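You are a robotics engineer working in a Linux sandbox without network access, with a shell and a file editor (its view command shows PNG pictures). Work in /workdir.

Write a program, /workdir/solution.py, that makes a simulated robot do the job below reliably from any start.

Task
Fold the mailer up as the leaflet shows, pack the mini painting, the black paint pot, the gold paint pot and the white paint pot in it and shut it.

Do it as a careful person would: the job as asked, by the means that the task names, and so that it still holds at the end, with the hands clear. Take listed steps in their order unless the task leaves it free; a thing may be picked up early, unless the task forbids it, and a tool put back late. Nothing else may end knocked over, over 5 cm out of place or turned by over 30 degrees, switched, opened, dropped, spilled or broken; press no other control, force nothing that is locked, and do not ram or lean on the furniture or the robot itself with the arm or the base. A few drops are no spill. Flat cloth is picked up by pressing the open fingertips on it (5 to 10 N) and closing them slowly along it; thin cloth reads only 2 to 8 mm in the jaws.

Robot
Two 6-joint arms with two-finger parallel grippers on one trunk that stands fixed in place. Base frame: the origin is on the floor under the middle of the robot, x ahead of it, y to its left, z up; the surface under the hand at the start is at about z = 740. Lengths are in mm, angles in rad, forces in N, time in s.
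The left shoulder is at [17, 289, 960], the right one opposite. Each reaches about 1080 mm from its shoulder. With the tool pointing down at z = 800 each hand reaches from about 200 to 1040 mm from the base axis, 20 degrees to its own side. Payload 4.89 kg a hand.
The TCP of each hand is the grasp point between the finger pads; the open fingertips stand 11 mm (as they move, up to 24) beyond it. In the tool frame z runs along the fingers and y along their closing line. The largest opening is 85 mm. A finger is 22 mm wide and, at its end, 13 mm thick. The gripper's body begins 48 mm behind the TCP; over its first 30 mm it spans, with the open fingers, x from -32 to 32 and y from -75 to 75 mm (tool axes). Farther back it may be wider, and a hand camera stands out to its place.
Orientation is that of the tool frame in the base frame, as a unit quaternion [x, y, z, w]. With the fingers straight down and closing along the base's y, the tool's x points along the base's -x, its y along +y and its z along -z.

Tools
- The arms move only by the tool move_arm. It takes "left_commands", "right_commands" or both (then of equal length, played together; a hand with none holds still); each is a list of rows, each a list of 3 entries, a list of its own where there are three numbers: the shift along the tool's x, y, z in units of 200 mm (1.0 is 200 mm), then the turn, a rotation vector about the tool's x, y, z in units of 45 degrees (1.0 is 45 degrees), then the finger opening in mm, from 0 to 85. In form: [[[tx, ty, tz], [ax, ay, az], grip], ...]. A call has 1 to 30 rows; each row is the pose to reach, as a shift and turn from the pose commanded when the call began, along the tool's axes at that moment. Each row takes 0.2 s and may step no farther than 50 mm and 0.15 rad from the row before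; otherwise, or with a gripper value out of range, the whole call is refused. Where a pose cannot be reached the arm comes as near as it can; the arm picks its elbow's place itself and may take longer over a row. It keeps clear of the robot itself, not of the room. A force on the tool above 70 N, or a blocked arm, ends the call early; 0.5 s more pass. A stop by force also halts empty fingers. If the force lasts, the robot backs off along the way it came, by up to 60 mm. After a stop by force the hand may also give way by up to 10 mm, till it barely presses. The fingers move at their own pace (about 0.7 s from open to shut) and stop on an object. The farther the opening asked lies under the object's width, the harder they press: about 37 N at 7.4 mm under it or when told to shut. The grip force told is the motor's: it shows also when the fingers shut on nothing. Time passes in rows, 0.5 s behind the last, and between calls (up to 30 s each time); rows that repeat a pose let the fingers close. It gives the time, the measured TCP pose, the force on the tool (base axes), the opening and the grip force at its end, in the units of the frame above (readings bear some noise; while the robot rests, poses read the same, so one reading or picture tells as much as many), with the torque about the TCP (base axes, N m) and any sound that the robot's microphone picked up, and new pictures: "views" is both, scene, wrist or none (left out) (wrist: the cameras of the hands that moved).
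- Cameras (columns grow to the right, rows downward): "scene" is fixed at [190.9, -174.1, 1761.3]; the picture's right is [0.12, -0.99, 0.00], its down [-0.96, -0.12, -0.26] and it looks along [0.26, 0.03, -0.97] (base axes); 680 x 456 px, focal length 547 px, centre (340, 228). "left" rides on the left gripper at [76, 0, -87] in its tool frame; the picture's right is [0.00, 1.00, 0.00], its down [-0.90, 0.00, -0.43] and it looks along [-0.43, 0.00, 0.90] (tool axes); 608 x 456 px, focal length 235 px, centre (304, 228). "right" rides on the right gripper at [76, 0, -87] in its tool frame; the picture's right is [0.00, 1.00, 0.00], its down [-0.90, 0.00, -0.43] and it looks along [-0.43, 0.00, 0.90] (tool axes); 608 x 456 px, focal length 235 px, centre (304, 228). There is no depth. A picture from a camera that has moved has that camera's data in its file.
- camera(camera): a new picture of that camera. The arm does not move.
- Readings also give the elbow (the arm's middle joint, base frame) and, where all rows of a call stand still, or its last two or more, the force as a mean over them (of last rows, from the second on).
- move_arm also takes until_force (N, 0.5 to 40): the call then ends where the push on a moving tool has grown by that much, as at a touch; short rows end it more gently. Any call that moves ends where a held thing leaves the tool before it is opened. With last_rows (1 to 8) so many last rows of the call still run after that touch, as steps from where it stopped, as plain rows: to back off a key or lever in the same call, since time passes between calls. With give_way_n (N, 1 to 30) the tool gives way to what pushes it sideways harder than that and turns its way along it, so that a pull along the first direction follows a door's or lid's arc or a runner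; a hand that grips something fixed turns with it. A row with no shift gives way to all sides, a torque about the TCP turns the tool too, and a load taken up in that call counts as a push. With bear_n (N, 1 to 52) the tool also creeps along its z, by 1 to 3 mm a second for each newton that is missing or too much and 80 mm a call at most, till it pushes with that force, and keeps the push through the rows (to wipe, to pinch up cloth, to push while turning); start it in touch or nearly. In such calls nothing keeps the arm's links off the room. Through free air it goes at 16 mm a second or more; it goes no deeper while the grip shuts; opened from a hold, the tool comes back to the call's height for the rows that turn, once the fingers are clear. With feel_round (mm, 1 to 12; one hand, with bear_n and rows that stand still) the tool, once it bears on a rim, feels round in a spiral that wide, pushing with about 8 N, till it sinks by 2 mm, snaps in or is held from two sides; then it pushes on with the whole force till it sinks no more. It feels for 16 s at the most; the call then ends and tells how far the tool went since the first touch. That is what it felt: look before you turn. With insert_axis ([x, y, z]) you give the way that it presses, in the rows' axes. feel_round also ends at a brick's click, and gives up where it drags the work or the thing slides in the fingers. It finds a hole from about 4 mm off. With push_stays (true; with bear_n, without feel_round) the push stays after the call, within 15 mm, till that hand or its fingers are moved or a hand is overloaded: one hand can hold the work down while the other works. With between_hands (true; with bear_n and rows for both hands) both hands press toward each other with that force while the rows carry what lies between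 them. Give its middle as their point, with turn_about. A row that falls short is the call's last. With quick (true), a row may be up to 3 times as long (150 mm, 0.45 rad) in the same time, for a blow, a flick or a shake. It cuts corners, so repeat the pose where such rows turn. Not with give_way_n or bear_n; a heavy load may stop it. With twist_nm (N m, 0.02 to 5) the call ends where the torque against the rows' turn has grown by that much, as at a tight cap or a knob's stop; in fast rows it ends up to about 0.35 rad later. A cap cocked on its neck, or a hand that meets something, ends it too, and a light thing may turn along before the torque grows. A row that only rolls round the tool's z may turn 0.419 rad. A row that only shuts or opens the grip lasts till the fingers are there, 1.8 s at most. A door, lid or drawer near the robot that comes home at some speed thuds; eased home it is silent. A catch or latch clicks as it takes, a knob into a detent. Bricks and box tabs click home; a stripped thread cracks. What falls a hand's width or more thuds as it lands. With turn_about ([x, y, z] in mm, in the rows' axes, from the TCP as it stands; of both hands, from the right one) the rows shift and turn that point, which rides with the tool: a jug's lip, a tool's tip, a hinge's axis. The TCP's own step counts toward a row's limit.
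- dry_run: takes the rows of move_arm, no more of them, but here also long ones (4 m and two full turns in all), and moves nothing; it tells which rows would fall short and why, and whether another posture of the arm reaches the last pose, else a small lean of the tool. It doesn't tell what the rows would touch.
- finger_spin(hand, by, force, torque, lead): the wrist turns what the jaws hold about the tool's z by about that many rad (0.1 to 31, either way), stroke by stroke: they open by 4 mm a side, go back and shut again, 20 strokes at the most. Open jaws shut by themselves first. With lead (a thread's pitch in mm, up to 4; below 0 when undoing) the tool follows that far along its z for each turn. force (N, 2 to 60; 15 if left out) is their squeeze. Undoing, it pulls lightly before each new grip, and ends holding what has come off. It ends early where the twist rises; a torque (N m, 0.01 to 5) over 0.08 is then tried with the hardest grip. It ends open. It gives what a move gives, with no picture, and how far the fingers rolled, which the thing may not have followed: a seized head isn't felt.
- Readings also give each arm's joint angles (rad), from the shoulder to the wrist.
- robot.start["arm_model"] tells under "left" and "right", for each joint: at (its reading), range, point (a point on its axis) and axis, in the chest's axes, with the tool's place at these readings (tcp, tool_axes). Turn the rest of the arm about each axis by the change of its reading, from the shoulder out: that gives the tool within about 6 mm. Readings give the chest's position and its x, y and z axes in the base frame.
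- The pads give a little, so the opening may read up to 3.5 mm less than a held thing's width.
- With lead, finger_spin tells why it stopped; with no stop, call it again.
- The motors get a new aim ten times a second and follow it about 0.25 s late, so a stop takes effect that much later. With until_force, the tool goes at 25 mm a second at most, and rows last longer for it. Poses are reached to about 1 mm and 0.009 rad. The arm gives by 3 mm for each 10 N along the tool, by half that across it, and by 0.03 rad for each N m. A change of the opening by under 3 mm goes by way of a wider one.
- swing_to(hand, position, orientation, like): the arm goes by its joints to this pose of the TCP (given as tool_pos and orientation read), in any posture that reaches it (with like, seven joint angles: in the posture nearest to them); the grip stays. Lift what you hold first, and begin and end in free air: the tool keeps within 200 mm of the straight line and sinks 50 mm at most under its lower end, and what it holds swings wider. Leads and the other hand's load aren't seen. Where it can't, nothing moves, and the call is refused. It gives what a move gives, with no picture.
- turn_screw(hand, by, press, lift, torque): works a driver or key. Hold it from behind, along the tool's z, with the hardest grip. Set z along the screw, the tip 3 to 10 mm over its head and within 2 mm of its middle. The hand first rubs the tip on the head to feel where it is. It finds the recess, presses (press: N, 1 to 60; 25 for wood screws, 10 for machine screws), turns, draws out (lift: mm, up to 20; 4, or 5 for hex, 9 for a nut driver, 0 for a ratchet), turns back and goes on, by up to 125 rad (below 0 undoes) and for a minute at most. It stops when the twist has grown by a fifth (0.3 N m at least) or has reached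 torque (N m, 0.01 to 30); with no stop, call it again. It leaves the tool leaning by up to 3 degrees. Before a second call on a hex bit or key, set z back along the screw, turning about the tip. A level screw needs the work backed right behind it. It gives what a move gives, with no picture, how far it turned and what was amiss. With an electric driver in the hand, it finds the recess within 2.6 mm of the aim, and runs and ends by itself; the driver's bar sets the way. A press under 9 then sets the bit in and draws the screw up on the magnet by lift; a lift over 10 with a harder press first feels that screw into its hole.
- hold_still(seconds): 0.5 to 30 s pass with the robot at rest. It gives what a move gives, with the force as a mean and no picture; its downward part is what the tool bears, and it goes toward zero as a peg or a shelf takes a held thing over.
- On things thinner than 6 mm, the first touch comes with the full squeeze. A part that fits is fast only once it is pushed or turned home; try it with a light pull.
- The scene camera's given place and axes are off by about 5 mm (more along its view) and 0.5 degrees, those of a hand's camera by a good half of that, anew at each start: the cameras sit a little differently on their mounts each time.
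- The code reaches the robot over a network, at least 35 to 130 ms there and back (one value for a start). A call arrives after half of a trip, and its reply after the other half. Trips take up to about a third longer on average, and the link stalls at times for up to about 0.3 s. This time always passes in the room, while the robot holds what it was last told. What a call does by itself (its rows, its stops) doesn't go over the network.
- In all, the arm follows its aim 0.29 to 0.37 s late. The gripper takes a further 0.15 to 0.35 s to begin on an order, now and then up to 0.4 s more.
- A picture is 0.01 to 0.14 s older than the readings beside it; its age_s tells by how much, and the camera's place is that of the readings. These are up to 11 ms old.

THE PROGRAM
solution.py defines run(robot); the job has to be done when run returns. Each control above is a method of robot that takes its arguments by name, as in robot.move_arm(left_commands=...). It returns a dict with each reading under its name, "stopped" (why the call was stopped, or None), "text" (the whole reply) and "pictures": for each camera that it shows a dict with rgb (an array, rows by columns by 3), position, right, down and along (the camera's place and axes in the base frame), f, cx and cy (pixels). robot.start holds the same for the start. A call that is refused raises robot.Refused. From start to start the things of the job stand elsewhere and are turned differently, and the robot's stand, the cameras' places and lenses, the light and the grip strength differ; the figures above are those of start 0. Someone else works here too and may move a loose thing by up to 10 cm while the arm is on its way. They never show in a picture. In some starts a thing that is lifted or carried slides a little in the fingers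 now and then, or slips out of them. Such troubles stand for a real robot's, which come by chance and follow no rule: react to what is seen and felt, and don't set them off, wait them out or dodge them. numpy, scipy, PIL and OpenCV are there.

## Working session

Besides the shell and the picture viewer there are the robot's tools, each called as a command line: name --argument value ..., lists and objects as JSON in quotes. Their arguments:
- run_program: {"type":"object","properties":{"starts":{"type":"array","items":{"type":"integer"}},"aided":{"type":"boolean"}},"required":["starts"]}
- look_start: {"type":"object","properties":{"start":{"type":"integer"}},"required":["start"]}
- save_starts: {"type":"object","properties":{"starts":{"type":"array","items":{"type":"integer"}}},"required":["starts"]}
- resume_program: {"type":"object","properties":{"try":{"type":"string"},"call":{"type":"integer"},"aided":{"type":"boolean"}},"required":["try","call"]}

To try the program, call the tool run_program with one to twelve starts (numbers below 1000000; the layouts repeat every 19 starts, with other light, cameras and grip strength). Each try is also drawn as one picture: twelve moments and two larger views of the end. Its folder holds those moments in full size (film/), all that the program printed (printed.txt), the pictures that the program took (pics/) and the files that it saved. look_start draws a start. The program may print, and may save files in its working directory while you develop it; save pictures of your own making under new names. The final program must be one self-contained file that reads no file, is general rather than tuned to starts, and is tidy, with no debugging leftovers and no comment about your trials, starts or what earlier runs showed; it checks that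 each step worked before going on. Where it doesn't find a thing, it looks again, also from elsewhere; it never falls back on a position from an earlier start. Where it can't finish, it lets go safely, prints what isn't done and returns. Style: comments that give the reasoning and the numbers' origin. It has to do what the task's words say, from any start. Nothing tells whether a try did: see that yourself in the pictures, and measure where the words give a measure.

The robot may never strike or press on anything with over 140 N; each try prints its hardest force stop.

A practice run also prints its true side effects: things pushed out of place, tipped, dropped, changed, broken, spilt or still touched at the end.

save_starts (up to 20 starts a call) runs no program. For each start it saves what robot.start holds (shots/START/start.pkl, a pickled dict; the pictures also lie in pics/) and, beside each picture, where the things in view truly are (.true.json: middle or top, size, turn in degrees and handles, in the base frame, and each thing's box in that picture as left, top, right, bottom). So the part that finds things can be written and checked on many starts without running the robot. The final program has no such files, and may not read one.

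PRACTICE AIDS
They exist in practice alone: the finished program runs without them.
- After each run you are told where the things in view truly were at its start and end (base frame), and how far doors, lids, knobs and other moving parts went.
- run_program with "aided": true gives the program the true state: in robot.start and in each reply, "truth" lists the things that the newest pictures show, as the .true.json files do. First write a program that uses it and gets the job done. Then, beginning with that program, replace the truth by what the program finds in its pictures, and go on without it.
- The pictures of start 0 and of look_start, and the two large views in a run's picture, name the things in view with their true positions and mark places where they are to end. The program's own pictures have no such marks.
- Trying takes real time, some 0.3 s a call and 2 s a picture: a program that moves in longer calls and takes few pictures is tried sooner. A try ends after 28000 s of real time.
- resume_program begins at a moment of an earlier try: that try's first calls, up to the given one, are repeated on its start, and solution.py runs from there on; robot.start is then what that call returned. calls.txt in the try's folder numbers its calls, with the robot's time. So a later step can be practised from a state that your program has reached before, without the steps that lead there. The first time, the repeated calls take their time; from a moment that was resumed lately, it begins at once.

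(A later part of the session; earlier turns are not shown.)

run_program --starts '[78,79,81,83,85,86,88,89,90,92,93,94]' --aided true

```text
start 78: the program ran to its end; ended at 768 s after 387 calls; force stops 0; side effects: none; picture: runs/046_start78/film.png
truly, at the start (base frame, mm): mailer middle [474.0, 134.0, 741.0], turned -70.0 degrees; mini painting middle [570.0, -275.0, 754.0], turned -71.0 degrees; mailer inside top [478.0, 135.0, 743.0], turned -70.0 degrees; black paint pot middle [488.0, -198.0, 758.0], turned -83.0 degrees; gold paint pot middle [564.0, -179.0, 758.0], turned -74.0 degrees; white paint pot middle [639.0, -159.0, 758.0], turned -65.0 degrees; mailer lid middle [621.0, 187.0, 741.0], turned to -0.0 degrees (shut 90.0, open 0.0); mailer left lid wing middle [588.0, 281.0, 741.0], turned to 0.0 degrees (shut 90.0, open 0.0); mailer back wall middle [549.0, 161.0, 741.0], turned to -0.0 degrees (shut 90.0, open 0.0); mailer tuck flap middle [691.0, 212.0, 741.0], turned to -0.0 degrees (shut 90.0, open 0.0); mailer left back ear middle [510.0, 264.0, 741.0], turned to 0.0 degrees (shut 90.0, open 0.0); mailer right lid wing middle [656.0, 94.0, 741.0], turned to 0.0 degrees (shut 90.0, open 0.0); small goods board middle [578.0, -227.0, 743.0], turned -75.0 degrees; mailer left outer wall middle [434.0, 245.0, 741.0], turned to -0.0 degrees (shut 90.0, open 0.0); mailer right back ear middle [584.0, 57.0, 741.0], turned to 0.0 degrees (shut 90.0, open 0.0); mailer left wall top middle [424.0, 274.0, 741.0], turned to -0.0 degrees (shut 90.0, open 0.0)
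truly, at the end (base frame, mm): mailer right wall top middle [498.0, 250.0, 797.0], turned to 87.9 degrees (shut 90.0, open 0.0); mailer left wall top middle [498.0, 425.0, 796.0], turned to 90.8 degrees (shut 90.0, open 0.0); mailer right lid wing middle [499.0, 259.0, 774.0], turned to 92.3 degrees (shut 90.0, open 0.0); mailer left lid wing middle [498.0, 416.0, 774.0], turned to 91.7 degrees (shut 90.0, open 0.0); mailer right outer wall middle [499.0, 246.0, 769.0], turned to 89.5 degrees (shut 90.0, open 0.0); mailer left outer wall middle [498.0, 428.0, 769.0], turned to 89.5 degrees (shut 90.0, open 0.0); mailer right inner wall middle [498.0, 253.0, 770.0], turned to 91.3 degrees (shut 90.0, open 0.0); mailer left inner wall middle [498.0, 421.0, 770.0], turned to 88.4 degrees (shut 90.0, open 0.0); mailer lid middle [498.0, 337.0, 794.0], turned to 91.3 degrees (shut 90.0, open 0.0); mailer front wall middle [446.0, 337.0, 769.0], turned to 89.0 degrees (shut 90.0, open 0.0); mailer tuck flap middle [449.0, 337.0, 768.0], turned to 88.3 degrees (shut 90.0, open 0.0); mailer back wall middle [549.0, 338.0, 769.0], turned to 91.4 degrees (shut 90.0, open 0.0)
truly, parts that move: mailer lid turns from 90 (shut) to 0 (open) degrees: -0 at the start, -1.6 to 91.3 on the way, 91.3 at the end; mailer left lid wing turns from 90 (shut) to 0 (open) degrees: 0 at the start, 0 to 156.2 on the way, 91.7 at the end; mailer back wall turns from 90 (shut) to 0 (open) degrees: -0 at the start, -0 to 148.6 on the way, 91.4 at the end; mailer tuck flap turns from 90 (shut) to 0 (open) degrees: -0 at the start, -0 to 114.4 on the way, 88.3 at the end; mailer left back ear turns from 90 (shut) to 0 (open) degrees: 0 at the start, -29.3 to 165.6 on the way, 89.4 at the end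; mailer right lid wing turns from 90 (shut) to 0 (open) degrees: 0 at the start, 0 to 157.1 on the way, 92.3 at the end; mailer left outer wall turns from 90 (shut) to 0 (open) degrees: -0 at the start, -0.2 to 90.8 on the way, 89.5 at the end; mailer right back ear turns from 90 (shut) to 0 (open) degrees: 0 at the start, -12.7 to 164.1 on the way, 89.4 at the end
The mailer is folded, packed and shut.

start 79: the program ran to its end; ended at 780 s after 398 calls; force stops 0; side effects: none; picture: runs/046_start79/film.png
truly, at the start (base frame, mm): mailer middle [463.0, 204.0, 741.0], turned -80.0 degrees; mini painting middle [501.0, -254.0, 754.0], turned -53.0 degrees; mailer inside top [467.0, 204.0, 743.0], turned -80.0 degrees; black paint pot middle [398.0, -208.0, 758.0], turned -65.0 degrees; gold paint pot middle [464.0, -165.0, 758.0], turned -56.0 degrees; white paint pot middle [529.0, -122.0, 758.0], turned -47.0 degrees; mailer leaflet middle [793.0, -171.0, 873.0], turned -93.0 degrees; mailer back wall middle [541.0, 217.0, 741.0], turned to -0.0 degrees (shut 90.0, open 0.0); mailer right back ear middle [558.0, 108.0, 741.0], turned to 0.0 degrees (shut 90.0, open 0.0); mailer lid middle [617.0, 229.0, 741.0], turned to -0.0 degrees (shut 90.0, open 0.0); mailer right outer wall middle [483.0, 87.0, 741.0], turned to -0.0 degrees (shut 90.0, open 0.0); mailer right lid wing middle [634.0, 132.0, 741.0], turned to 0.0 degrees (shut 90.0, open 0.0); mailer left back ear middle [521.0, 325.0, 741.0], turned to 0.0 degrees (shut 90.0, open 0.0); mailer right wall top middle [488.0, 56.0, 741.0], turned to -0.0 degrees (shut 90.0, open 0.0); mailer front wall middle [385.0, 191.0, 741.0], turned to 0.0 degrees (shut 90.0, open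 0.0); mailer left outer wall middle [443.0, 321.0, 741.0], turned to -0.0 degrees (shut 90.0, open 0.0)
truly, at the end (base frame, mm): mailer right wall top middle [492.0, 249.0, 797.0], turned to 81.6 degrees (shut 90.0, open 0.0); mailer left wall top middle [490.0, 424.0, 797.0], turned to 82.6 degrees (shut 90.0, open 0.0); mailer right lid wing middle [492.0, 257.0, 774.0], turned to 91.5 degrees (shut 90.0, open 0.0); mailer left lid wing middle [491.0, 416.0, 774.0], turned to 90.7 degrees (shut 90.0, open 0.0); mailer right outer wall middle [492.0, 245.0, 769.0], turned to 89.6 degrees (shut 90.0, open 0.0); mailer right inner wall middle [492.0, 252.0, 771.0], turned to 97.5 degrees (shut 90.0, open 0.0); mailer left outer wall middle [490.0, 427.0, 769.0], turned to 89.5 degrees (shut 90.0, open 0.0); mailer left inner wall middle [490.0, 420.0, 771.0], turned to 96.6 degrees (shut 90.0, open 0.0); mailer lid middle [491.0, 336.0, 794.0], turned to 91.3 degrees (shut 90.0, open 0.0); mailer front wall middle [439.0, 336.0, 769.0], turned to 89.0 degrees (shut 90.0, open 0.0); mailer tuck flap middle [442.0, 336.0, 768.0], turned to 88.3 degrees (shut 90.0, open 0.0); mailer back wall middle [542.0, 337.0, 769.0], turned to 91.4 degrees (shut 90.0, open 0.0)
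truly, parts that move: mailer back wall turns from 90 (shut) to 0 (open) degrees: -0 at the start, -0 to 148.3 on the way, 91.4 at the end; mailer right back ear turns from 90 (shut) to 0 (open) degrees: 0 at the start, -12.4 to 164.6 on the way, 89.5 at the end; mailer lid turns from 90 (shut) to 0 (open) degrees: -0 at the start, -0 to 91.3 on the way, 91.3 at the end; mailer right outer wall turns from 90 (shut) to 0 (open) degrees: -0 at the start, -0 to 90.8 on the way, 89.6 at the end; mailer right lid wing turns from 90 (shut) to 0 (open) degrees: 0 at the start, 0 to 155.7 on the way, 91.5 at the end; mailer left back ear turns from 90 (shut) to 0 (open) degrees: 0 at the start, -28.2 to 163.8 on the way, 89.4 at the end; mailer right wall top turns from 90 (shut) to 0 (open) degrees: -0 at the start, -0 to 89.1 on the way, 81.6 at the end; mailer front wall turns from 90 (shut) to 0 (open) degrees: 0 at the start, 0 to 141.5 on the way, 89 at the end
Setback: the black paint pot is not in the fingers
The mailer is folded, packed and shut.

start 81: the program ran to its end; ended at 747 s after 385 calls; force stops 0; side effects: none; picture: runs/046_start81/film.png
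truly, at the start (base frame, mm): mailer middle [538.0, 280.0, 741.0], turned -94.0 degrees; mini painting middle [596.0, -216.0, 754.0], turned -137.0 degrees; mailer inside top [542.0, 280.0, 743.0], turned -94.0 degrees; black paint pot middle [633.0, -110.0, 758.0], turned -149.0 degrees; gold paint pot middle [682.0, -171.0, 758.0], turned -140.0 degrees; white paint pot middle [731.0, -232.0, 758.0], turned -131.0 degrees; mailer lid middle [694.0, 270.0, 741.0], turned to -0.0 degrees (shut 90.0, open 0.0); mailer right lid wing middle [688.0, 171.0, 741.0], turned to 0.0 degrees (shut 90.0, open 0.0); mailer tuck flap middle [767.0, 266.0, 741.0], turned to -0.0 degrees (shut 90.0, open 0.0); mailer back wall middle [617.0, 275.0, 741.0], turned to -0.0 degrees (shut 90.0, open 0.0); small goods board middle [644.0, -204.0, 743.0], turned -141.0 degrees; mailer right back ear middle [608.0, 166.0, 741.0], turned to 0.0 degrees (shut 90.0, open 0.0); mailer left lid wing middle [701.0, 369.0, 741.0], turned to 0.0 degrees (shut 90.0, open 0.0); mailer left back ear middle [622.0, 385.0, 741.0], turned to 0.0 degrees (shut 90.0, open 0.0); mailer right outer wall middle [530.0, 162.0, 741.0], turned to -0.0 degrees (shut 90.0, open 0.0); mailer right wall top middle [528.0, 131.0, 741.0], turned to -0.0 degrees (shut 90.0, open 0.0)
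truly, at the end (base frame, mm): mailer right wall top middle [554.0, 246.0, 797.0], turned to 84.0 degrees (shut 90.0, open 0.0); mailer left wall top middle [558.0, 422.0, 796.0], turned to 92.6 degrees (shut 90.0, open 0.0); mailer right lid wing middle [554.0, 255.0, 774.0], turned to 91.2 degrees (shut 90.0, open 0.0); mailer left lid wing middle [558.0, 413.0, 774.0], turned to 91.8 degrees (shut 90.0, open 0.0); mailer right outer wall middle [553.0, 243.0, 769.0], turned to 89.5 degrees (shut 90.0, open 0.0); mailer right inner wall middle [554.0, 250.0, 771.0], turned to 95.2 degrees (shut 90.0, open 0.0); mailer left outer wall middle [558.0, 425.0, 769.0], turned to 89.5 degrees (shut 90.0, open 0.0); mailer left inner wall middle [557.0, 418.0, 770.0], turned to 86.6 degrees (shut 90.0, open 0.0); mailer lid middle [556.0, 334.0, 794.0], turned to 91.3 degrees (shut 90.0, open 0.0); mailer front wall middle [504.0, 335.0, 769.0], turned to 89.0 degrees (shut 90.0, open 0.0); mailer tuck flap middle [507.0, 335.0, 768.0], turned to 88.3 degrees (shut 90.0, open 0.0); mailer back wall middle [606.0, 333.0, 769.0], turned to 91.4 degrees (shut 90.0, open 0.0)
truly, parts that move: mailer lid turns from 90 (shut) to 0 (open) degrees: -0 at the start, -0.8 to 91.3 on the way, 91.3 at the end; mailer right lid wing turns from 90 (shut) to 0 (open) degrees: 0 at the start, 0 to 155.2 on the way, 91.2 at the end; mailer tuck flap turns from 90 (shut) to 0 (open) degrees: -0 at the start, -0 to 113.9 on the way, 88.3 at the end; mailer back wall turns from 90 (shut) to 0 (open) degrees: -0 at the start, -0 to 148.6 on the way, 91.4 at the end; mailer right back ear turns from 90 (shut) to 0 (open) degrees: 0 at the start, -13 to 163.8 on the way, 89.4 at the end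; mailer left lid wing turns from 90 (shut) to 0 (open) degrees: 0 at the start, 0 to 156.2 on the way, 91.8 at the end; mailer left back ear turns from 90 (shut) to 0 (open) degrees: 0 at the start, -29.2 to 164.9 on the way, 89.4 at the end; mailer right outer wall turns from 90 (shut) to 0 (open) degrees: -0 at the start, -0 to 90.7 on the way, 89.5 at the end
The mailer is folded, packed and shut.

start 83: the program ran to its end; ended at 769 s after 387 calls; force stops 0; side effects: none; picture: runs/046_start83/film.png
truly, at the start (base frame, mm): mailer middle [456.0, 247.0, 741.0], turned -58.0 degrees; mini painting middle [533.0, -238.0, 754.0], turned -27.0 degrees; mailer inside top [459.0, 249.0, 743.0], turned -58.0 degrees; black paint pot middle [421.0, -242.0, 758.0], turned -39.0 degrees; gold paint pot middle [461.0, -175.0, 758.0], turned -30.0 degrees; white paint pot middle [501.0, -107.0, 758.0], turned -21.0 degrees; mailer leaflet middle [780.0, -97.0, 873.0], turned -92.0 degrees; small goods board middle [505.0, -198.0, 743.0], turned -31.0 degrees; mailer tuck flap middle [650.0, 370.0, 741.0], turned to -0.0 degrees (shut 90.0, open 0.0); mailer lid middle [588.0, 331.0, 741.0], turned to -0.0 degrees (shut 90.0, open 0.0); mailer right lid wing middle [642.0, 247.0, 741.0], turned to 0.0 degrees (shut 90.0, open 0.0); mailer left lid wing middle [535.0, 415.0, 741.0], turned to 0.0 degrees (shut 90.0, open 0.0); mailer back wall middle [523.0, 289.0, 741.0], turned to -0.0 degrees (shut 90.0, open 0.0); mailer right back ear middle [580.0, 196.0, 741.0], turned to 0.0 degrees (shut 90.0, open 0.0); mailer left back ear middle [462.0, 381.0, 741.0], turned to 0.0 degrees (shut 90.0, open 0.0); mailer right outer wall middle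 [519.0, 147.0, 741.0], turned to -0.0 degrees (shut 90.0, open 0.0)
truly, at the end (base frame, mm): mailer right wall top middle [500.0, 259.0, 797.0], turned to 82.5 degrees (shut 90.0, open 0.0); mailer left wall top middle [499.0, 434.0, 797.0], turned to 83.3 degrees (shut 90.0, open 0.0); mailer right lid wing middle [500.0, 268.0, 774.0], turned to 92.9 degrees (shut 90.0, open 0.0); mailer left lid wing middle [500.0, 426.0, 774.0], turned to 91.0 degrees (shut 90.0, open 0.0); mailer right outer wall middle [500.0, 255.0, 769.0], turned to 89.5 degrees (shut 90.0, open 0.0); mailer right inner wall middle [500.0, 262.0, 771.0], turned to 96.7 degrees (shut 90.0, open 0.0); mailer left outer wall middle [499.0, 437.0, 769.0], turned to 89.5 degrees (shut 90.0, open 0.0); mailer left inner wall middle [499.0, 430.0, 771.0], turned to 95.9 degrees (shut 90.0, open 0.0); mailer lid middle [500.0, 346.0, 794.0], turned to 91.3 degrees (shut 90.0, open 0.0); mailer front wall middle [447.0, 346.0, 769.0], turned to 89.0 degrees (shut 90.0, open 0.0); mailer tuck flap middle [451.0, 346.0, 768.0], turned to 88.3 degrees (shut 90.0, open 0.0); mailer back wall middle [550.0, 347.0, 769.0], turned to 91.4 degrees (shut 90.0, open 0.0)
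truly, parts that move: mailer tuck flap turns from 90 (shut) to 0 (open) degrees: -0 at the start, -0 to 116 on the way, 88.3 at the end; mailer lid turns from 90 (shut) to 0 (open) degrees: -0 at the start, -0 to 91.3 on the way, 91.3 at the end; mailer right lid wing turns from 90 (shut) to 0 (open) degrees: 0 at the start, 0 to 159.2 on the way, 92.9 at the end; mailer left lid wing turns from 90 (shut) to 0 (open) degrees: 0 at the start, 0 to 155.2 on the way, 91 at the end; mailer back wall turns from 90 (shut) to 0 (open) degrees: -0 at the start, -0 to 148.1 on the way, 91.4 at the end; mailer right back ear turns from 90 (shut) to 0 (open) degrees: 0 at the start, -12.1 to 165.7 on the way, 89.4 at the end; mailer left back ear turns from 90 (shut) to 0 (open) degrees: 0 at the start, -27.8 to 164.6 on the way, 89.7 at the end; mailer right outer wall turns from 90 (shut) to 0 (open) degrees: -0 at the start, -0 to 90.8 on the way, 89.5 at the end
The mailer is folded, packed and shut.

start 85: the program ran to its end; ended at 768 s after 379 calls; force stops 0; side effects: none; picture: runs/046_start85/film.png
truly, at the start (base frame, mm): mailer middle [458.0, 197.0, 741.0], turned -91.0 degrees; mini painting middle [491.0, -204.0, 754.0], turned -130.0 degrees; mailer inside top [462.0, 197.0, 743.0], turned -91.0 degrees; black paint pot middle [514.0, -94.0, 758.0], turned -142.0 degrees; gold paint pot middle [570.0, -148.0, 758.0], turned -133.0 degrees; white paint pot middle [626.0, -202.0, 758.0], turned -124.0 degrees; mailer back wall middle [537.0, 196.0, 741.0], turned to -0.0 degrees (shut 90.0, open 0.0); mailer lid middle [614.0, 195.0, 741.0], turned to -0.0 degrees (shut 90.0, open 0.0); small goods board middle [537.0,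 -186.0, 743.0], turned -134.0 degrees; mailer right back ear middle [534.0, 87.0, 741.0], turned to 0.0 degrees (shut 90.0, open 0.0); mailer right lid wing middle [613.0, 96.0, 741.0], turned to 0.0 degrees (shut 90.0, open 0.0); mailer left back ear middle [537.0, 306.0, 741.0], turned to 0.0 degrees (shut 90.0, open 0.0); mailer right outer wall middle [456.0, 79.0, 741.0], turned to -0.0 degrees (shut 90.0, open 0.0); mailer left lid wing middle [616.0, 295.0, 741.0], turned to 0.0 degrees (shut 90.0, open 0.0); mailer left outer wall middle [459.0, 316.0, 741.0], turned to -0.0 degrees (shut 90.0, open 0.0); mailer front wall middle [379.0, 198.0, 741.0], turned to 0.0 degrees (shut 90.0, open 0.0)
truly, at the end (base frame, mm): mailer right wall top middle [503.0, 247.0, 797.0], turned to 90.4 degrees (shut 90.0, open 0.0); mailer left wall top middle [502.0, 422.0, 797.0], turned to 87.0 degrees (shut 90.0, open 0.0); mailer right lid wing middle [503.0, 256.0, 774.0], turned to 92.2 degrees (shut 90.0, open 0.0); mailer left lid wing middle [503.0, 413.0, 774.0], turned to 92.4 degrees (shut 90.0, open 0.0); mailer right outer wall middle [503.0, 244.0, 769.0], turned to 89.5 degrees (shut 90.0, open 0.0); mailer left outer wall middle [502.0, 426.0, 769.0], turned to 89.5 degrees (shut 90.0, open 0.0); mailer left inner wall middle [502.0, 419.0, 770.0], turned to 92.2 degrees (shut 90.0, open 0.0); mailer right inner wall middle [503.0, 251.0, 770.0], turned to 88.9 degrees (shut 90.0, open 0.0); mailer lid middle [503.0, 335.0, 794.0], turned to 91.3 degrees (shut 90.0, open 0.0); mailer front wall middle [451.0, 334.0, 769.0], turned to 89.0 degrees (shut 90.0, open 0.0); mailer tuck flap middle [454.0, 334.0, 768.0], turned to 88.2 degrees (shut 90.0,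 open 0.0); mailer back wall middle [553.0, 335.0, 769.0], turned to 91.4 degrees (shut 90.0, open 0.0); small goods board middle [537.0, -186.0, 743.0], turned -134.0 degrees
truly, parts that move: mailer back wall turns from 90 (shut) to 0 (open) degrees: -0 at the start, -0 to 148.6 on the way, 91.4 at the end; mailer lid turns from 90 (shut) to 0 (open) degrees: -0 at the start, -2.6 to 91.3 on the way, 91.3 at the end; mailer right back ear turns from 90 (shut) to 0 (open) degrees: 0 at the start, -12.8 to 161.4 on the way, 89.4 at the end; mailer right lid wing turns from 90 (shut) to 0 (open) degrees: 0 at the start, 0 to 156.7 on the way, 92.2 at the end; mailer left back ear turns from 90 (shut) to 0 (open) degrees: 0 at the start, -29.2 to 166 on the way, 89.4 at the end; mailer right outer wall turns from 90 (shut) to 0 (open) degrees: -0 at the start, -0 to 90.7 on the way, 89.5 at the end; mailer left lid wing turns from 90 (shut) to 0 (open) degrees: 0 at the start, 0 to 157 on the way, 92.4 at the end; mailer left outer wall turns from 90 (shut) to 0 (open) degrees: -0 at the start, -0.2 to 90.7 on the way, 89.5 at the end
The mailer is folded, packed and shut.

start 86: the program ran to its end; ended at 803 s after 418 calls; force stops 0; side effects: none; picture: runs/046_start86/film.png
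truly, at the start (base frame, mm): mailer middle [461.0, 171.0, 741.0], turned -112.0 degrees; mini painting middle [588.0, -153.0, 754.0], turned 88.0 degrees; mailer inside top [464.0, 170.0, 743.0], turned -112.0 degrees; black paint pot middle [638.0, -254.0, 758.0], turned 76.0 degrees; gold paint pot middle [561.0, -246.0, 758.0], turned 85.0 degrees; white paint pot middle [483.0, -238.0, 758.0], turned 94.0 degrees; mailer back wall middle [534.0, 142.0, 741.0], turned to -0.0 degrees (shut 90.0, open 0.0); mailer lid middle [606.0, 113.0, 741.0], turned to -0.0 degrees (shut 90.0, open 0.0); mailer right back ear middle [492.0, 40.0, 741.0], turned to 0.0 degrees (shut 90.0, open 0.0); mailer right lid wing middle [570.0, 21.0, 741.0], turned to 0.0 degrees (shut 90.0, open 0.0); small goods board middle [564.0, -196.0, 743.0], turned 84.0 degrees; mailer left back ear middle [573.0, 244.0, 741.0], turned to 0.0 degrees (shut 90.0, open 0.0); mailer left lid wing middle [643.0, 205.0, 741.0], turned to 0.0 degrees (shut 90.0, open 0.0); mailer tuck flap middle [674.0, 86.0, 741.0], turned to -0.0 degrees (shut 90.0, open 0.0); mailer leaflet middle [831.0, -196.0, 873.0], turned -87.0 degrees; mailer right outer wall middle [417.0, 61.0, 741.0], turned to -0.0 degrees (shut 90.0, open 0.0)
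truly, at the end (base frame, mm): mailer right wall top middle [498.0, 247.0, 797.0], turned to 81.5 degrees (shut 90.0, open 0.0); mailer left wall top middle [498.0, 422.0, 797.0], turned to 82.2 degrees (shut 90.0, open 0.0); mailer right lid wing middle [498.0, 255.0, 774.0], turned to 91.7 degrees (shut 90.0, open 0.0); mailer left lid wing middle [499.0, 413.0, 774.0], turned to 92.5 degrees (shut 90.0, open 0.0); mailer right outer wall middle [498.0, 243.0, 769.0], turned to 89.6 degrees (shut 90.0, open 0.0); mailer right inner wall middle [498.0, 250.0, 771.0], turned to 97.7 degrees (shut 90.0, open 0.0); mailer left outer wall middle [498.0, 425.0, 769.0], turned to 89.5 degrees (shut 90.0, open 0.0); mailer left inner wall middle [498.0, 418.0, 771.0], turned to 97.0 degrees (shut 90.0, open 0.0); mailer lid middle [498.0, 334.0, 794.0], turned to 91.3 degrees (shut 90.0, open 0.0); mailer front wall middle [446.0, 334.0, 769.0], turned to 89.0 degrees (shut 90.0, open 0.0); mailer tuck flap middle [449.0, 334.0, 768.0], turned to 88.3 degrees (shut 90.0, open 0.0); mailer back wall middle [549.0, 334.0, 769.0], turned to 91.4 degrees (shut 90.0, open 0.0)
truly, parts that move: mailer back wall turns from 90 (shut) to 0 (open) degrees: -0 at the start, -0 to 149.2 on the way, 91.4 at the end; mailer lid turns from 90 (shut) to 0 (open) degrees: -0 at the start, -0 to 91.3 on the way, 91.3 at the end; mailer right back ear turns from 90 (shut) to 0 (open) degrees: 0 at the start, -14.3 to 163.4 on the way, 90.1 at the end; mailer right lid wing turns from 90 (shut) to 0 (open) degrees: 0 at the start, 0 to 156.2 on the way, 91.7 at the end; mailer left back ear turns from 90 (shut) to 0 (open) degrees: 0 at the start, -32 to 167.4 on the way, 89.5 at the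 end; mailer left lid wing turns from 90 (shut) to 0 (open) degrees: 0 at the start, 0 to 157.4 on the way, 92.5 at the end; mailer tuck flap turns from 90 (shut) to 0 (open) degrees: -0 at the start, -0 to 115.2 on the way, 88.3 at the end; mailer right outer wall turns from 90 (shut) to 0 (open) degrees: -0 at the start, -0 to 90.8 on the way, 89.6 at the end
Setback: the mini painting is not in the mailer
Setback: the black paint pot does not stay in its place
The mailer is folded, packed and shut.

start 88: the program ran to its end; ended at 760 s after 391 calls; force stops 0; side effects: none; picture: runs/046_start88/film.png
truly, at the start (base frame, mm): mailer middle [484.0, 292.0, 741.0], turned -100.0 degrees; mini painting middle [442.0, -122.0, 754.0], turned 160.0 degrees; mailer inside top [488.0, 292.0, 743.0], turned -100.0 degrees; black paint pot middle [554.0, -106.0, 758.0], turned 148.0 degrees; gold paint pot middle [522.0, -177.0, 758.0], turned 157.0 degrees; white paint pot middle [489.0, -248.0, 758.0], turned 166.0 degrees; mailer back wall middle [562.0, 279.0, 741.0], turned to -0.0 degrees (shut 90.0, open 0.0); mailer lid middle [638.0, 266.0, 741.0], turned to -0.0 degrees (shut 90.0, open 0.0); mailer left back ear middle [579.0, 388.0, 741.0], turned to 0.0 degrees (shut 90.0, open 0.0); mailer left lid wing middle [656.0, 364.0, 741.0], turned to 0.0 degrees (shut 90.0, open 0.0); mailer left outer wall middle [504.0, 409.0, 741.0], turned to -0.0 degrees (shut 90.0, open 0.0); mailer right back ear middle [542.0, 171.0, 741.0], turned to 0.0 degrees (shut 90.0, open 0.0); mailer right lid wing middle [622.0, 168.0, 741.0], turned to 0.0 degrees (shut 90.0, open 0.0); mailer left wall top middle [509.0, 440.0, 741.0], turned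 to -0.0 degrees (shut 90.0, open 0.0); mailer tuck flap middle [711.0, 254.0, 741.0], turned to -0.0 degrees (shut 90.0, open 0.0); mailer leaflet middle [755.0, -147.0, 873.0], turned -92.0 degrees
truly, at the end (base frame, mm): mailer right wall top middle [494.0, 249.0, 797.0], turned to 80.7 degrees (shut 90.0, open 0.0); mailer left wall top middle [499.0, 424.0, 797.0], turned to 79.8 degrees (shut 90.0, open 0.0); mailer right lid wing middle [495.0, 257.0, 774.0], turned to 91.3 degrees (shut 90.0, open 0.0); mailer left lid wing middle [499.0, 415.0, 774.0], turned to 92.1 degrees (shut 90.0, open 0.0); mailer right outer wall middle [494.0, 245.0, 769.0], turned to 89.6 degrees (shut 90.0, open 0.0); mailer right inner wall middle [494.0, 252.0, 771.0], turned to 98.4 degrees (shut 90.0, open 0.0); mailer left inner wall middle [498.0, 420.0, 771.0], turned to 99.4 degrees (shut 90.0, open 0.0); mailer left outer wall middle [499.0, 427.0, 769.0], turned to 89.6 degrees (shut 90.0, open 0.0); mailer lid middle [497.0, 336.0, 794.0], turned to 91.3 degrees (shut 90.0, open 0.0); mailer front wall middle [444.0, 338.0, 769.0], turned to 89.0 degrees (shut 90.0, open 0.0); mailer tuck flap middle [448.0, 337.0, 768.0], turned to 88.3 degrees (shut 90.0, open 0.0); mailer back wall middle [547.0, 335.0, 769.0], turned to 91.4 degrees (shut 90.0, open 0.0); small goods board middle [475.0, -159.0, 743.0], turned 156.0 degrees
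truly, parts that move: mailer back wall turns from 90 (shut) to 0 (open) degrees: -0 at the start, -0.1 to 148.5 on the way, 91.4 at the end; mailer lid turns from 90 (shut) to 0 (open) degrees: -0 at the start, -0 to 91.3 on the way, 91.3 at the end; mailer left back ear turns from 90 (shut) to 0 (open) degrees: 0 at the start, -28.7 to 165.6 on the way, 89.5 at the end; mailer left lid wing turns from 90 (shut) to 0 (open) degrees: 0 at the start, 0 to 156.8 on the way, 92.1 at the end; mailer left outer wall turns from 90 (shut) to 0 (open) degrees: -0 at the start, -0.2 to 90.7 on the way, 89.6 at the end; mailer right back ear turns from 90 (shut) to 0 (open) degrees: 0 at the start, -12.6 to 163.1 on the way, 90.1 at the end; mailer right lid wing turns from 90 (shut) to 0 (open) degrees: 0 at the start, 0 to 156.6 on the way, 91.3 at the end; mailer left wall top turns from 90 (shut) to 0 (open) degrees: -0 at the start, -0 to 83.7 on the way, 79.8 at the end
The mailer is folded, packed and shut.

start 89: the program ran to its end; ended at 750 s after 391 calls; force stops 0; side effects: none; picture: runs/046_start89/film.png
truly, at the start (base frame, mm): mailer middle [538.0, 237.0, 741.0], turned -95.0 degrees; mini painting middle [524.0, -117.0, 754.0], turned 170.0 degrees; mailer inside top [542.0, 236.0, 743.0], turned -95.0 degrees; black paint pot middle [631.0, -82.0, 758.0], turned 158.0 degrees; gold paint pot middle [612.0, -158.0, 758.0], turned 167.0 degrees; white paint pot middle [593.0, -233.0, 758.0], turned 176.0 degrees; mailer left back ear middle [625.0, 339.0, 741.0], turned to 0.0 degrees (shut 90.0, open 0.0); mailer left outer wall middle [548.0, 355.0, 741.0], turned to -0.0 degrees (shut 90.0, open 0.0); mailer left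 wall top middle [551.0, 386.0, 741.0], turned to -0.0 degrees (shut 90.0, open 0.0); mailer left inner wall middle [554.0, 415.0, 741.0], turned to -0.0 degrees (shut 90.0, open 0.0); mailer left lid wing middle [703.0, 322.0, 741.0], turned to 0.0 degrees (shut 90.0, open 0.0); mailer back wall middle [617.0, 230.0, 741.0], turned to -0.0 degrees (shut 90.0, open 0.0); mailer left front ear middle [470.0, 353.0, 741.0], turned to -0.0 degrees (shut 90.0, open 0.0); mailer lid middle [694.0, 223.0, 741.0], turned to -0.0 degrees (shut 90.0, open 0.0); mailer front wall middle [460.0, 244.0, 741.0], turned to 0.0 degrees (shut 90.0, open 0.0); mailer tuck flap middle [767.0, 217.0, 741.0], turned to -0.0 degrees (shut 90.0, open 0.0)
truly, at the end (base frame, mm): mailer left wall top middle [508.0, 426.0, 797.0], turned to 87.7 degrees (shut 90.0, open 0.0); mailer right wall top middle [509.0, 251.0, 797.0], turned to 87.6 degrees (shut 90.0, open 0.0); mailer left lid wing middle [508.0, 417.0, 774.0], turned to 91.7 degrees (shut 90.0, open 0.0); mailer right lid wing middle [510.0, 260.0, 774.0], turned to 91.3 degrees (shut 90.0, open 0.0); mailer left outer wall middle [508.0, 430.0, 769.0], turned to 89.5 degrees (shut 90.0, open 0.0); mailer right outer wall middle [509.0, 248.0, 769.0], turned to 89.5 degrees (shut 90.0, open 0.0); mailer left inner wall middle [508.0, 422.0, 770.0], turned to 91.5 degrees (shut 90.0, open 0.0); mailer right inner wall middle [509.0, 255.0, 770.0], turned to 91.6 degrees (shut 90.0, open 0.0); mailer lid middle [509.0, 339.0, 794.0], turned to 91.3 degrees (shut 90.0, open 0.0); mailer front wall middle [456.0, 338.0, 769.0], turned to 89.0 degrees (shut 90.0, open 0.0); mailer back wall middle [559.0, 339.0, 769.0], turned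 to 91.4 degrees (shut 90.0, open 0.0); small goods board middle [563.0, -147.0, 743.0], turned 166.0 degrees
truly, parts that move: mailer left back ear turns from 90 (shut) to 0 (open) degrees: 0 at the start, -27.8 to 162.6 on the way, 89.4 at the end; mailer left outer wall turns from 90 (shut) to 0 (open) degrees: -0 at the start, -0.2 to 90.8 on the way, 89.5 at the end; mailer left wall top turns from 90 (shut) to 0 (open) degrees: -0 at the start, -0 to 95.2 on the way, 87.7 at the end; mailer left inner wall turns from 90 (shut) to 0 (open) degrees: -0 at the start, -0 to 107.3 on the way, 91.5 at the end; mailer left lid wing turns from 90 (shut) to 0 (open) degrees: 0 at the start, 0 to 156.4 on the way, 91.7 at the end; mailer back wall turns from 90 (shut) to 0 (open) degrees: -0 at the start, -0.1 to 148 on the way, 91.4 at the end; mailer left front ear turns from 90 (shut) to 0 (open) degrees: -0 at the start, -20 to 168 on the way, 89.4 at the end; mailer lid turns from 90 (shut) to 0 (open) degrees: -0 at the start, -0 to 91.3 on the way, 91.3 at the end
The mailer is folded, packed and shut.

start 90: the program ran to its end; ended at 594 s after 293 calls; force stops 0; side effects: none; picture: runs/046_start90/film.png
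truly, at the start (base frame, mm): mailer middle [460.0, 235.0, 741.0], turned -98.0 degrees; mini painting middle [484.0, -221.0, 754.0], turned -65.0 degrees; mailer inside top [464.0, 234.0, 743.0], turned -98.0 degrees; black paint pot middle [394.0, -153.0, 758.0], turned -77.0 degrees; gold paint pot middle [467.0, -126.0, 758.0], turned -68.0 degrees; white paint pot middle [540.0, -98.0, 758.0], turned -59.0 degrees; mailer back wall middle [538.0, 223.0, 741.0], turned to -0.0 degrees (shut 90.0, open 0.0); small goods board middle [487.0, -172.0, 743.0], turned -69.0 degrees; mailer leaflet middle [774.0, -95.0, 873.0], turned -88.0 degrees; mailer lid middle [615.0, 212.0, 741.0], turned to -0.0 degrees (shut 90.0, open 0.0); mailer right back ear middle [521.0, 115.0, 741.0], turned to 0.0 degrees (shut 90.0, open 0.0); mailer left back ear middle [553.0, 332.0, 741.0], turned to 0.0 degrees (shut 90.0, open 0.0); mailer right outer wall middle [443.0, 118.0, 741.0], turned to -0.0 degrees (shut 90.0, open 0.0); mailer right lid wing middle [601.0, 114.0, 741.0], turned to 0.0 degrees (shut 90.0, open 0.0); mailer front wall middle [382.0, 246.0, 741.0], turned to 0.0 degrees (shut 90.0, open 0.0); mailer left outer wall middle [477.0, 352.0, 741.0], turned to -0.0 degrees (shut 90.0, open 0.0)
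truly, at the end (base frame, mm): mailer middle [501.0, 332.0, 741.0], turned -90.0 degrees; mini painting middle [483.0, 363.0, 751.0], turned 0.0 degrees; mailer inside top [505.0, 332.0, 743.0], turned -90.0 degrees; black paint pot middle [394.0, -153.0, 758.0], turned -77.0 degrees; gold paint pot middle [467.0, -126.0, 758.0], turned -68.0 degrees; white paint pot middle [540.0, -98.0, 758.0], turned -59.0 degrees; mailer left lid wing middle [562.0, 431.0, 847.0], turned to 1.3 degrees (shut 90.0, open 0.0); mailer right lid wing middle [562.0, 232.0, 847.0], turned to 0.3 degrees (shut 90.0, open 0.0); mailer tuck flap middle [548.0, 332.0, 912.0], turned to 49.3 degrees (shut 90.0, open 0.0); mailer left wall top middle [501.0, 420.0, 797.0], turned to 84.0 degrees (shut 90.0, open 0.0); mailer right wall top middle [501.0, 244.0, 797.0], turned to 82.4 degrees (shut 90.0, open 0.0); mailer left outer wall middle [501.0, 423.0, 769.0], turned to 89.5 degrees (shut 90.0, open 0.0); mailer left inner wall middle [501.0, 416.0, 771.0], turned to 95.2 degrees (shut 90.0, open 0.0); mailer lid middle [562.0, 332.0, 846.0], turned to 4.1 degrees (shut 90.0, open 0.0); mailer right outer wall middle [501.0, 241.0, 769.0], turned to 89.5 degrees (shut 90.0, open 0.0); mailer right inner wall middle [501.0, 248.0, 771.0], turned to 96.8 degrees (shut 90.0, open 0.0)
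truly, parts that move: mailer back wall turns from 90 (shut) to 0 (open) degrees: -0 at the start, -0 to 148.4 on the way, 82.8 at the end; mailer lid turns from 90 (shut) to 0 (open) degrees: -0 at the start, -0 to 17 on the way, 4.1 at the end; mailer right back ear turns from 90 (shut) to 0 (open) degrees: 0 at the start, -12.5 to 166.5 on the way, 89.5 at the end; mailer left back ear turns from 90 (shut) to 0 (open) degrees: 0 at the start, -28.3 to 164.6 on the way, 89.5 at the end; mailer right outer wall turns from 90 (shut) to 0 (open) degrees: -0 at the start, -0 to 90.7 on the way, 89.5 at the end; mailer right lid wing turns from 90 (shut) to 0 (open) degrees: 0 at the start, 0 to 0.4 on the way, 0.3 at the end; mailer front wall turns from 90 (shut) to 0 (open) degrees: 0 at the start, 0 to 141.7 on the way, 88.9 at the end; mailer left outer wall turns from 90 (shut) to 0 (open) degrees: -0 at the start, -0.2 to 90.7 on the way, 89.5 at the end
Setback: the mini painting is not in the mailer
Setback: the mini painting is not to be seen
Setback: the mini painting is not to be seen
Not done: the mini painting is not packed.

start 92: the program ran to its end; ended at 578 s after 282 calls; force stops 0; side effects: none; picture: runs/046_start92/film.png
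truly, at the start (base frame, mm): mailer middle [602.0, 217.0, 741.0], turned -67.0 degrees; mini painting middle [602.0, -194.0, 754.0], turned 98.0 degrees; mailer inside top [606.0, 219.0, 743.0], turned -67.0 degrees; black paint pot middle [668.0, -285.0, 758.0], turned 86.0 degrees; gold paint pot middle [590.0, -290.0, 758.0], turned 95.0 degrees; white paint pot middle [512.0, -295.0, 758.0], turned 104.0 degrees; small goods board middle [585.0, -240.0, 743.0], turned 94.0 degrees; mailer front wall middle [530.0, 187.0, 741.0], turned to 0.0 degrees (shut 90.0, open 0.0); mailer right outer wall middle [649.0, 108.0, 741.0], turned to -0.0 degrees (shut 90.0, open 0.0); mailer right front ear middle [574.0, 86.0, 741.0], turned to -0.0 degrees (shut 90.0, open 0.0); mailer right wall top middle [661.0, 80.0, 741.0], turned to -0.0 degrees (shut 90.0, open 0.0); mailer back wall middle [675.0, 248.0, 741.0], turned to -0.0 degrees (shut 90.0, open 0.0); mailer right back ear middle [717.0, 147.0, 741.0], turned to 0.0 degrees (shut 90.0, open 0.0); mailer right inner wall middle [672.0, 52.0, 741.0], turned to -0.0 degrees (shut 90.0, open 0.0); mailer left front ear middle [488.0, 288.0, 741.0], turned to -0.0 degrees (shut 90.0, open 0.0); mailer left outer wall middle [556.0, 327.0, 741.0], turned to -0.0 degrees (shut 90.0, open 0.0)
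truly, at the end (base frame, mm): mailer middle [506.0, 332.0, 741.0], turned -91.0 degrees; mini painting middle [485.0, 339.0, 751.0], turned 179.0 degrees; mailer inside top [510.0, 332.0, 743.0], turned -91.0 degrees; black paint pot middle [668.0, -285.0, 758.0], turned 86.0 degrees; gold paint pot middle [590.0, -290.0, 758.0], turned 95.0 degrees; white paint pot middle [512.0, -295.0, 758.0], turned 104.0 degrees; mailer right lid wing middle [561.0, 232.0, 847.0], turned to 0.3 degrees (shut 90.0, open 0.0); mailer left lid wing middle [563.0, 431.0, 847.0], turned to 1.3 degrees (shut 90.0, open 0.0); mailer tuck flap middle [545.0, 332.0, 912.0], turned to 49.1 degrees (shut 90.0, open 0.0); mailer right wall top middle [504.0, 244.0, 797.0], turned to 90.0 degrees (shut 90.0, open 0.0); mailer left wall top middle [507.0, 420.0, 796.0], turned to 92.4 degrees (shut 90.0, open 0.0); mailer lid middle [562.0, 331.0, 846.0], turned to 3.8 degrees (shut 90.0, open 0.0); mailer right outer wall middle [504.0, 241.0, 769.0], turned to 89.5 degrees (shut 90.0, open 0.0); mailer left outer wall middle [507.0, 423.0, 769.0], turned to 89.5 degrees (shut 90.0, open 0.0); mailer right inner wall middle [504.0, 248.0, 770.0], turned to 89.2 degrees (shut 90.0, open 0.0); mailer left inner wall middle [507.0, 416.0, 770.0], turned to 86.9 degrees (shut 90.0, open 0.0)
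truly, parts that move: mailer front wall turns from 90 (shut) to 0 (open) degrees: 0 at the start, 0 to 143 on the way, 88.4 at the end; mailer right outer wall turns from 90 (shut) to 0 (open) degrees: -0 at the start, -0 to 90.7 on the way, 89.5 at the end; mailer right front ear turns from 90 (shut) to 0 (open) degrees: -0 at the start, -18.9 to 171.1 on the way, 89.7 at the end; mailer right wall top turns from 90 (shut) to 0 (open) degrees: -0 at the start, -0 to 98.2 on the way, 90 at the end; mailer back wall turns from 90 (shut) to 0 (open) degrees: -0 at the start, -0 to 149.3 on the way, 85.3 at the end; mailer right back ear turns from 90 (shut) to 0 (open) degrees: 0 at the start, -14.3 to 163.3 on the way, 89.7 at the end; mailer right inner wall turns from 90 (shut) to 0 (open) degrees: -0 at the start, -0 to 100.2 on the way, 89.2 at the end; mailer left front ear turns from 90 (shut) to 0 (open) degrees: -0 at the start, -18.9 to 169.5 on the way, 89.4 at the end
Setback: the mini painting is not in the mailer
Setback: the mini painting is not to be seen
Setback: the mini painting is not to be seen
Not done: the mini painting is not packed.

start 93: the program ran to its end; ended at 798 s after 386 calls; force stops 0; side effects: none; picture: runs/046_start93/film.png
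truly, at the start (base frame, mm): mailer middle [470.0, 204.0, 741.0], turned -58.0 degrees; mini painting middle [577.0, -155.0, 754.0], turned -5.0 degrees; mailer inside top [474.0, 207.0, 743.0], turned -58.0 degrees; black paint pot middle [474.0, -200.0, 758.0], turned -17.0 degrees; gold paint pot middle [486.0, -123.0, 758.0], turned -8.0 degrees; white paint pot middle [498.0, -46.0, 758.0], turned 1.0 degrees; mailer leaflet middle [778.0, -170.0, 873.0], turned -89.0 degrees; small goods board middle [536.0, -128.0, 743.0], turned -9.0 degrees; mailer lid middle [603.0, 288.0, 741.0], turned to -0.0 degrees (shut 90.0, open 0.0); mailer tuck flap middle [665.0, 327.0, 741.0], turned to -0.0 degrees (shut 90.0, open 0.0); mailer right lid wing middle [656.0, 204.0, 741.0], turned to 0.0 degrees (shut 90.0, open 0.0); mailer back wall middle [537.0, 247.0, 741.0], turned to -0.0 degrees (shut 90.0, open 0.0); mailer right back ear middle [595.0, 153.0, 741.0], turned to 0.0 degrees (shut 90.0, open 0.0); mailer left lid wing middle [550.0, 372.0, 741.0], turned to 0.0 degrees (shut 90.0, open 0.0); mailer left back ear middle [478.0, 339.0, 741.0], turned to 0.0 degrees (shut 90.0, open 0.0); mailer right outer wall middle [534.0, 104.0, 741.0], turned to -0.0 degrees (shut 90.0, open 0.0)
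truly, at the end (base frame, mm): mailer left wall top middle [506.0, 433.0, 797.0], turned to 90.3 degrees (shut 90.0, open 0.0); mailer right wall top middle [509.0, 257.0, 797.0], turned to 88.0 degrees (shut 90.0, open 0.0); mailer left lid wing middle [507.0, 424.0, 774.0], turned to 92.2 degrees (shut 90.0, open 0.0); mailer right lid wing middle [510.0, 265.0, 774.0], turned to 88.9 degrees (shut 90.0, open 0.0); mailer left outer wall middle [506.0, 436.0, 769.0], turned to 89.5 degrees (shut 90.0, open 0.0); mailer right outer wall middle [509.0, 254.0, 769.0], turned to 89.5 degrees (shut 90.0, open 0.0); mailer left inner wall middle [506.0, 429.0, 770.0], turned to 89.0 degrees (shut 90.0, open 0.0); mailer right inner wall middle [509.0, 261.0, 770.0], turned to 91.3 degrees (shut 90.0, open 0.0); mailer lid middle [508.0, 345.0, 794.0], turned to 91.3 degrees (shut 90.0, open 0.0); mailer front wall middle [456.0, 344.0, 769.0], turned to 89.0 degrees (shut 90.0, open 0.0); mailer tuck flap middle [459.0, 344.0, 768.0], turned to 88.3 degrees (shut 90.0, open 0.0); mailer back wall middle [559.0, 346.0, 769.0], turned to 91.4 degrees (shut 90.0, open 0.0); small goods board middle [536.0, -128.0, 743.0], turned -9.0 degrees
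truly, parts that move: mailer lid turns from 90 (shut) to 0 (open) degrees: -0 at the start, -2.2 to 91.3 on the way, 91.3 at the end; mailer tuck flap turns from 90 (shut) to 0 (open) degrees: -0 at the start, -0 to 120 on the way, 88.3 at the end; mailer right lid wing turns from 90 (shut) to 0 (open) degrees: 0 at the start, 0 to 157.3 on the way, 88.9 at the end; mailer back wall turns from 90 (shut) to 0 (open) degrees: -0 at the start, -0 to 148.5 on the way, 91.4 at the end; mailer right back ear turns from 90 (shut) to 0 (open) degrees: 0 at the start, -12.8 to 166.3 on the way, 89.4 at the end; mailer left lid wing turns from 90 (shut) to 0 (open) degrees: 0 at the start, 0 to 156.8 on the way, 92.2 at the end; mailer left back ear turns from 90 (shut) to 0 (open) degrees: 0 at the start, -28.9 to 164.4 on the way, 89.4 at the end; mailer right outer wall turns from 90 (shut) to 0 (open) degrees: -0 at the start, -0 to 90.8 on the way, 89.5 at the end
The mailer is folded, packed and shut.

start 94: the program ran to its end; ended at 765 s after 388 calls; force stops 0; side effects: none; picture: runs/046_start94/film.png
truly, at the start (base frame, mm): mailer middle [437.0, 237.0, 741.0], turned -59.0 degrees; mini painting middle [474.0, -228.0, 754.0], turned -109.0 degrees; mailer inside top [440.0, 239.0, 743.0], turned -59.0 degrees; black paint pot middle [455.0, -117.0, 758.0], turned -121.0 degrees; gold paint pot middle [527.0, -147.0, 758.0], turned -112.0 degrees; white paint pot middle [599.0, -177.0, 758.0], turned -103.0 degrees; mailer leaflet middle [782.0, -174.0, 873.0], turned -91.0 degrees; small goods board middle [509.0, -194.0, 743.0], turned -113.0 degrees; mailer lid middle [572.0, 316.0, 741.0], turned to -0.0 degrees (shut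 90.0, open 0.0); mailer back wall middle [505.0, 277.0, 741.0], turned to -0.0 degrees (shut 90.0, open 0.0); mailer tuck flap middle [635.0, 354.0, 741.0], turned to -0.0 degrees (shut 90.0, open 0.0); mailer left lid wing middle [522.0, 402.0, 741.0], turned to 0.0 degrees (shut 90.0, open 0.0); mailer right lid wing middle [623.0, 231.0, 741.0], turned to 0.0 degrees (shut 90.0, open 0.0); mailer left back ear middle [448.0, 371.0, 741.0], turned to 0.0 degrees (shut 90.0, open 0.0); mailer right back ear middle [560.0, 182.0, 741.0], turned to 0.0 degrees (shut 90.0, open 0.0); mailer left outer wall middle [377.0, 339.0, 741.0], turned to -0.0 degrees (shut 90.0, open 0.0)
truly, at the end (base frame, mm): mailer left wall top middle [497.0, 422.0, 797.0], turned to 90.0 degrees (shut 90.0, open 0.0); mailer right wall top middle [497.0, 247.0, 797.0], turned to 89.1 degrees (shut 90.0, open 0.0); mailer left lid wing middle [498.0, 413.0, 774.0], turned to 92.1 degrees (shut 90.0, open 0.0); mailer right lid wing middle [498.0, 256.0, 774.0], turned to 91.6 degrees (shut 90.0, open 0.0); mailer left outer wall middle [497.0, 426.0, 769.0], turned to 89.5 degrees (shut 90.0, open 0.0); mailer right outer wall middle [497.0, 243.0, 769.0], turned to 89.5 degrees (shut 90.0, open 0.0); mailer left inner wall middle [497.0, 418.0, 770.0], turned to 89.3 degrees (shut 90.0, open 0.0); mailer right inner wall middle [497.0, 251.0, 770.0], turned to 90.1 degrees (shut 90.0, open 0.0); mailer lid middle [497.0, 334.0, 794.0], turned to 91.3 degrees (shut 90.0, open 0.0); mailer front wall middle [445.0, 334.0, 769.0], turned to 89.0 degrees (shut 90.0, open 0.0); mailer tuck flap middle [448.0, 334.0, 768.0], turned to 88.3 degrees (shut 90.0, open 0.0); mailer back wall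 middle [548.0, 335.0, 769.0], turned to 91.4 degrees (shut 90.0, open 0.0)
truly, parts that move: mailer lid turns from 90 (shut) to 0 (open) degrees: -0 at the start, -0.6 to 91.3 on the way, 91.3 at the end; mailer back wall turns from 90 (shut) to 0 (open) degrees: -0 at the start, -0 to 148.6 on the way, 91.4 at the end; mailer tuck flap turns from 90 (shut) to 0 (open) degrees: -0 at the start, -0 to 118.2 on the way, 88.3 at the end; mailer left lid wing turns from 90 (shut) to 0 (open) degrees: 0 at the start, 0 to 156.7 on the way, 92.1 at the end; mailer right lid wing turns from 90 (shut) to 0 (open) degrees: 0 at the start, 0 to 155.9 on the way, 91.6 at the end; mailer left back ear turns from 90 (shut) to 0 (open) degrees: 0 at the start, -29.4 to 164.4 on the way, 89.4 at the end; mailer right back ear turns from 90 (shut) to 0 (open) degrees: 0 at the start, -13 to 164 on the way, 89.4 at the end; mailer left outer wall turns from 90 (shut) to 0 (open) degrees: -0 at the start, -0.2 to 90.8 on the way, 89.5 at the end
The mailer is folded, packed and shut.
```

```bash
cd /workdir; for d in runs/046_*; do echo "== $d"; grep -E "WRONG|OFF|REFUSED|EDGE|PRINT|SOUND|False" $d/log.txt | cut -c1-170 | head -14; done
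```

```text
== runs/046_start78
  EDGE 357.4912834167091 [0.69, 0.58, 0.49, 0.7]
   SOUND 153 heard: click
   SOUND 178 heard: click
  PRINT The mailer is folded, packed and shut.
== runs/046_start79
  EDGE 304.28626479901504 [0.98, 0.66, 0.94, 0.98]
   SOUND 192 heard: click, click
  SPOT 24 blac overlook [415.8  24.9   0. ] err[118.8 128.   -6. ] WRONG 
  PRINT Setback: the black paint pot is not in the fingers
  PRINT The mailer is folded, packed and shut.
== runs/046_start81
  EDGE 453.6781601617689 [0.9, 0.63, 0.89, 0.92]
   SOUND 154 heard: click
   SOUND 180 heard: click
  PRINT The mailer is folded, packed and shut.
== runs/046_start83
  EDGE 304.1780534710218 [0.57, 0.54, 0.45, 0.39]
  SEE 4 calibrate:812<_cal True [0.57, 0.54, 0.45, 0.39, 0.99]  err[1.5 5.6] 0.1 WRONG 
   SOUND 191 heard: click, click
  PRINT The mailer is folded, packed and shut.
== runs/046_start85
  EDGE 356.22481091068664 [0.83, 0.6, 0.83, 0.83]
   SOUND 178 heard: click
   SOUND 188 heard: click
  PRINT The mailer is folded, packed and shut.
== runs/046_start86
  EDGE 348.63680364813973 [0.98, 0.7, 0.93, 0.97]
   SOUND 192 heard: click, click
  PRINT Setback: the mini painting is not in the mailer
  PRINT Setback: the black paint pot does not stay in its place
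  PRINT The mailer is folded, packed and shut.
== runs/046_start88
  EDGE 303.6866316865729 [0.65, 0.65, 0.46, 0.66]
   SOUND 191 heard: click
   SOUND 192 heard: click
  PRINT The mailer is folded, packed and shut.
== runs/046_start89
  EDGE 354.3864023197118 [0.64, 0.5, 0.64, 0.59]
   SOUND 158 heard: click
   SOUND 195 heard: click
  PRINT The mailer is folded, packed and shut.
== runs/046_start90
  EDGE 298.95710411544883 [0.84, 0.57, 0.91, 0.9]
   SOUND 155 heard: click
   SOUND 181 heard: click
  PRINT Setback: the mini painting is not in the mailer
  PRINT Setback: the mini painting is not to be seen
  PRINT Setback: the mini painting is not to be seen
  PRINT Not done: the mini painting is not packed.
== runs/046_start92
  EDGE 348.0917840284775 [0.84, 0.73, 0.68, 0.84]
  SEE 4 calibrate:812<_cal True [0.84, 0.73, 0.68, 0.84, 0.82]  err[-4.6  5.2] -0.0 WRONG 
   SOUND 164 heard: click
   SOUND 177 heard: click
  SPOT 24 blac overlook [575.9 157.1   6. ] err[-16.9  37.5   0. ] WRONG 
  SPOT 25 blac overlook [575.9 157.1   6. ] err[-16.9  37.5   0. ] WRONG 
  SPOT 26 blac overlook [576.4 157.1   6. ] err[-16.9  37.    0. ] WRONG 
  PRINT Setback: the mini painting is not in the mailer
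  PRINT Setback: the mini painting is not to be seen
  PRINT Setback: the mini painting is not to be seen
  PRINT Not done: the mini painting is not packed.
== runs/046_start93
  EDGE 306.69182528336046 [0.75, 0.57, 0.69, 0.67]
   SOUND 191 heard: click, click
  PRINT The mailer is folded, packed and shut.
== runs/046_start94
  EDGE 299.3670961862669 [0.6, 0.51, 0.36, 0.5]
   SOUND 156 heard: click
   SOUND 193 heard: click
  PRINT The mailer is folded, packed and shut.
```

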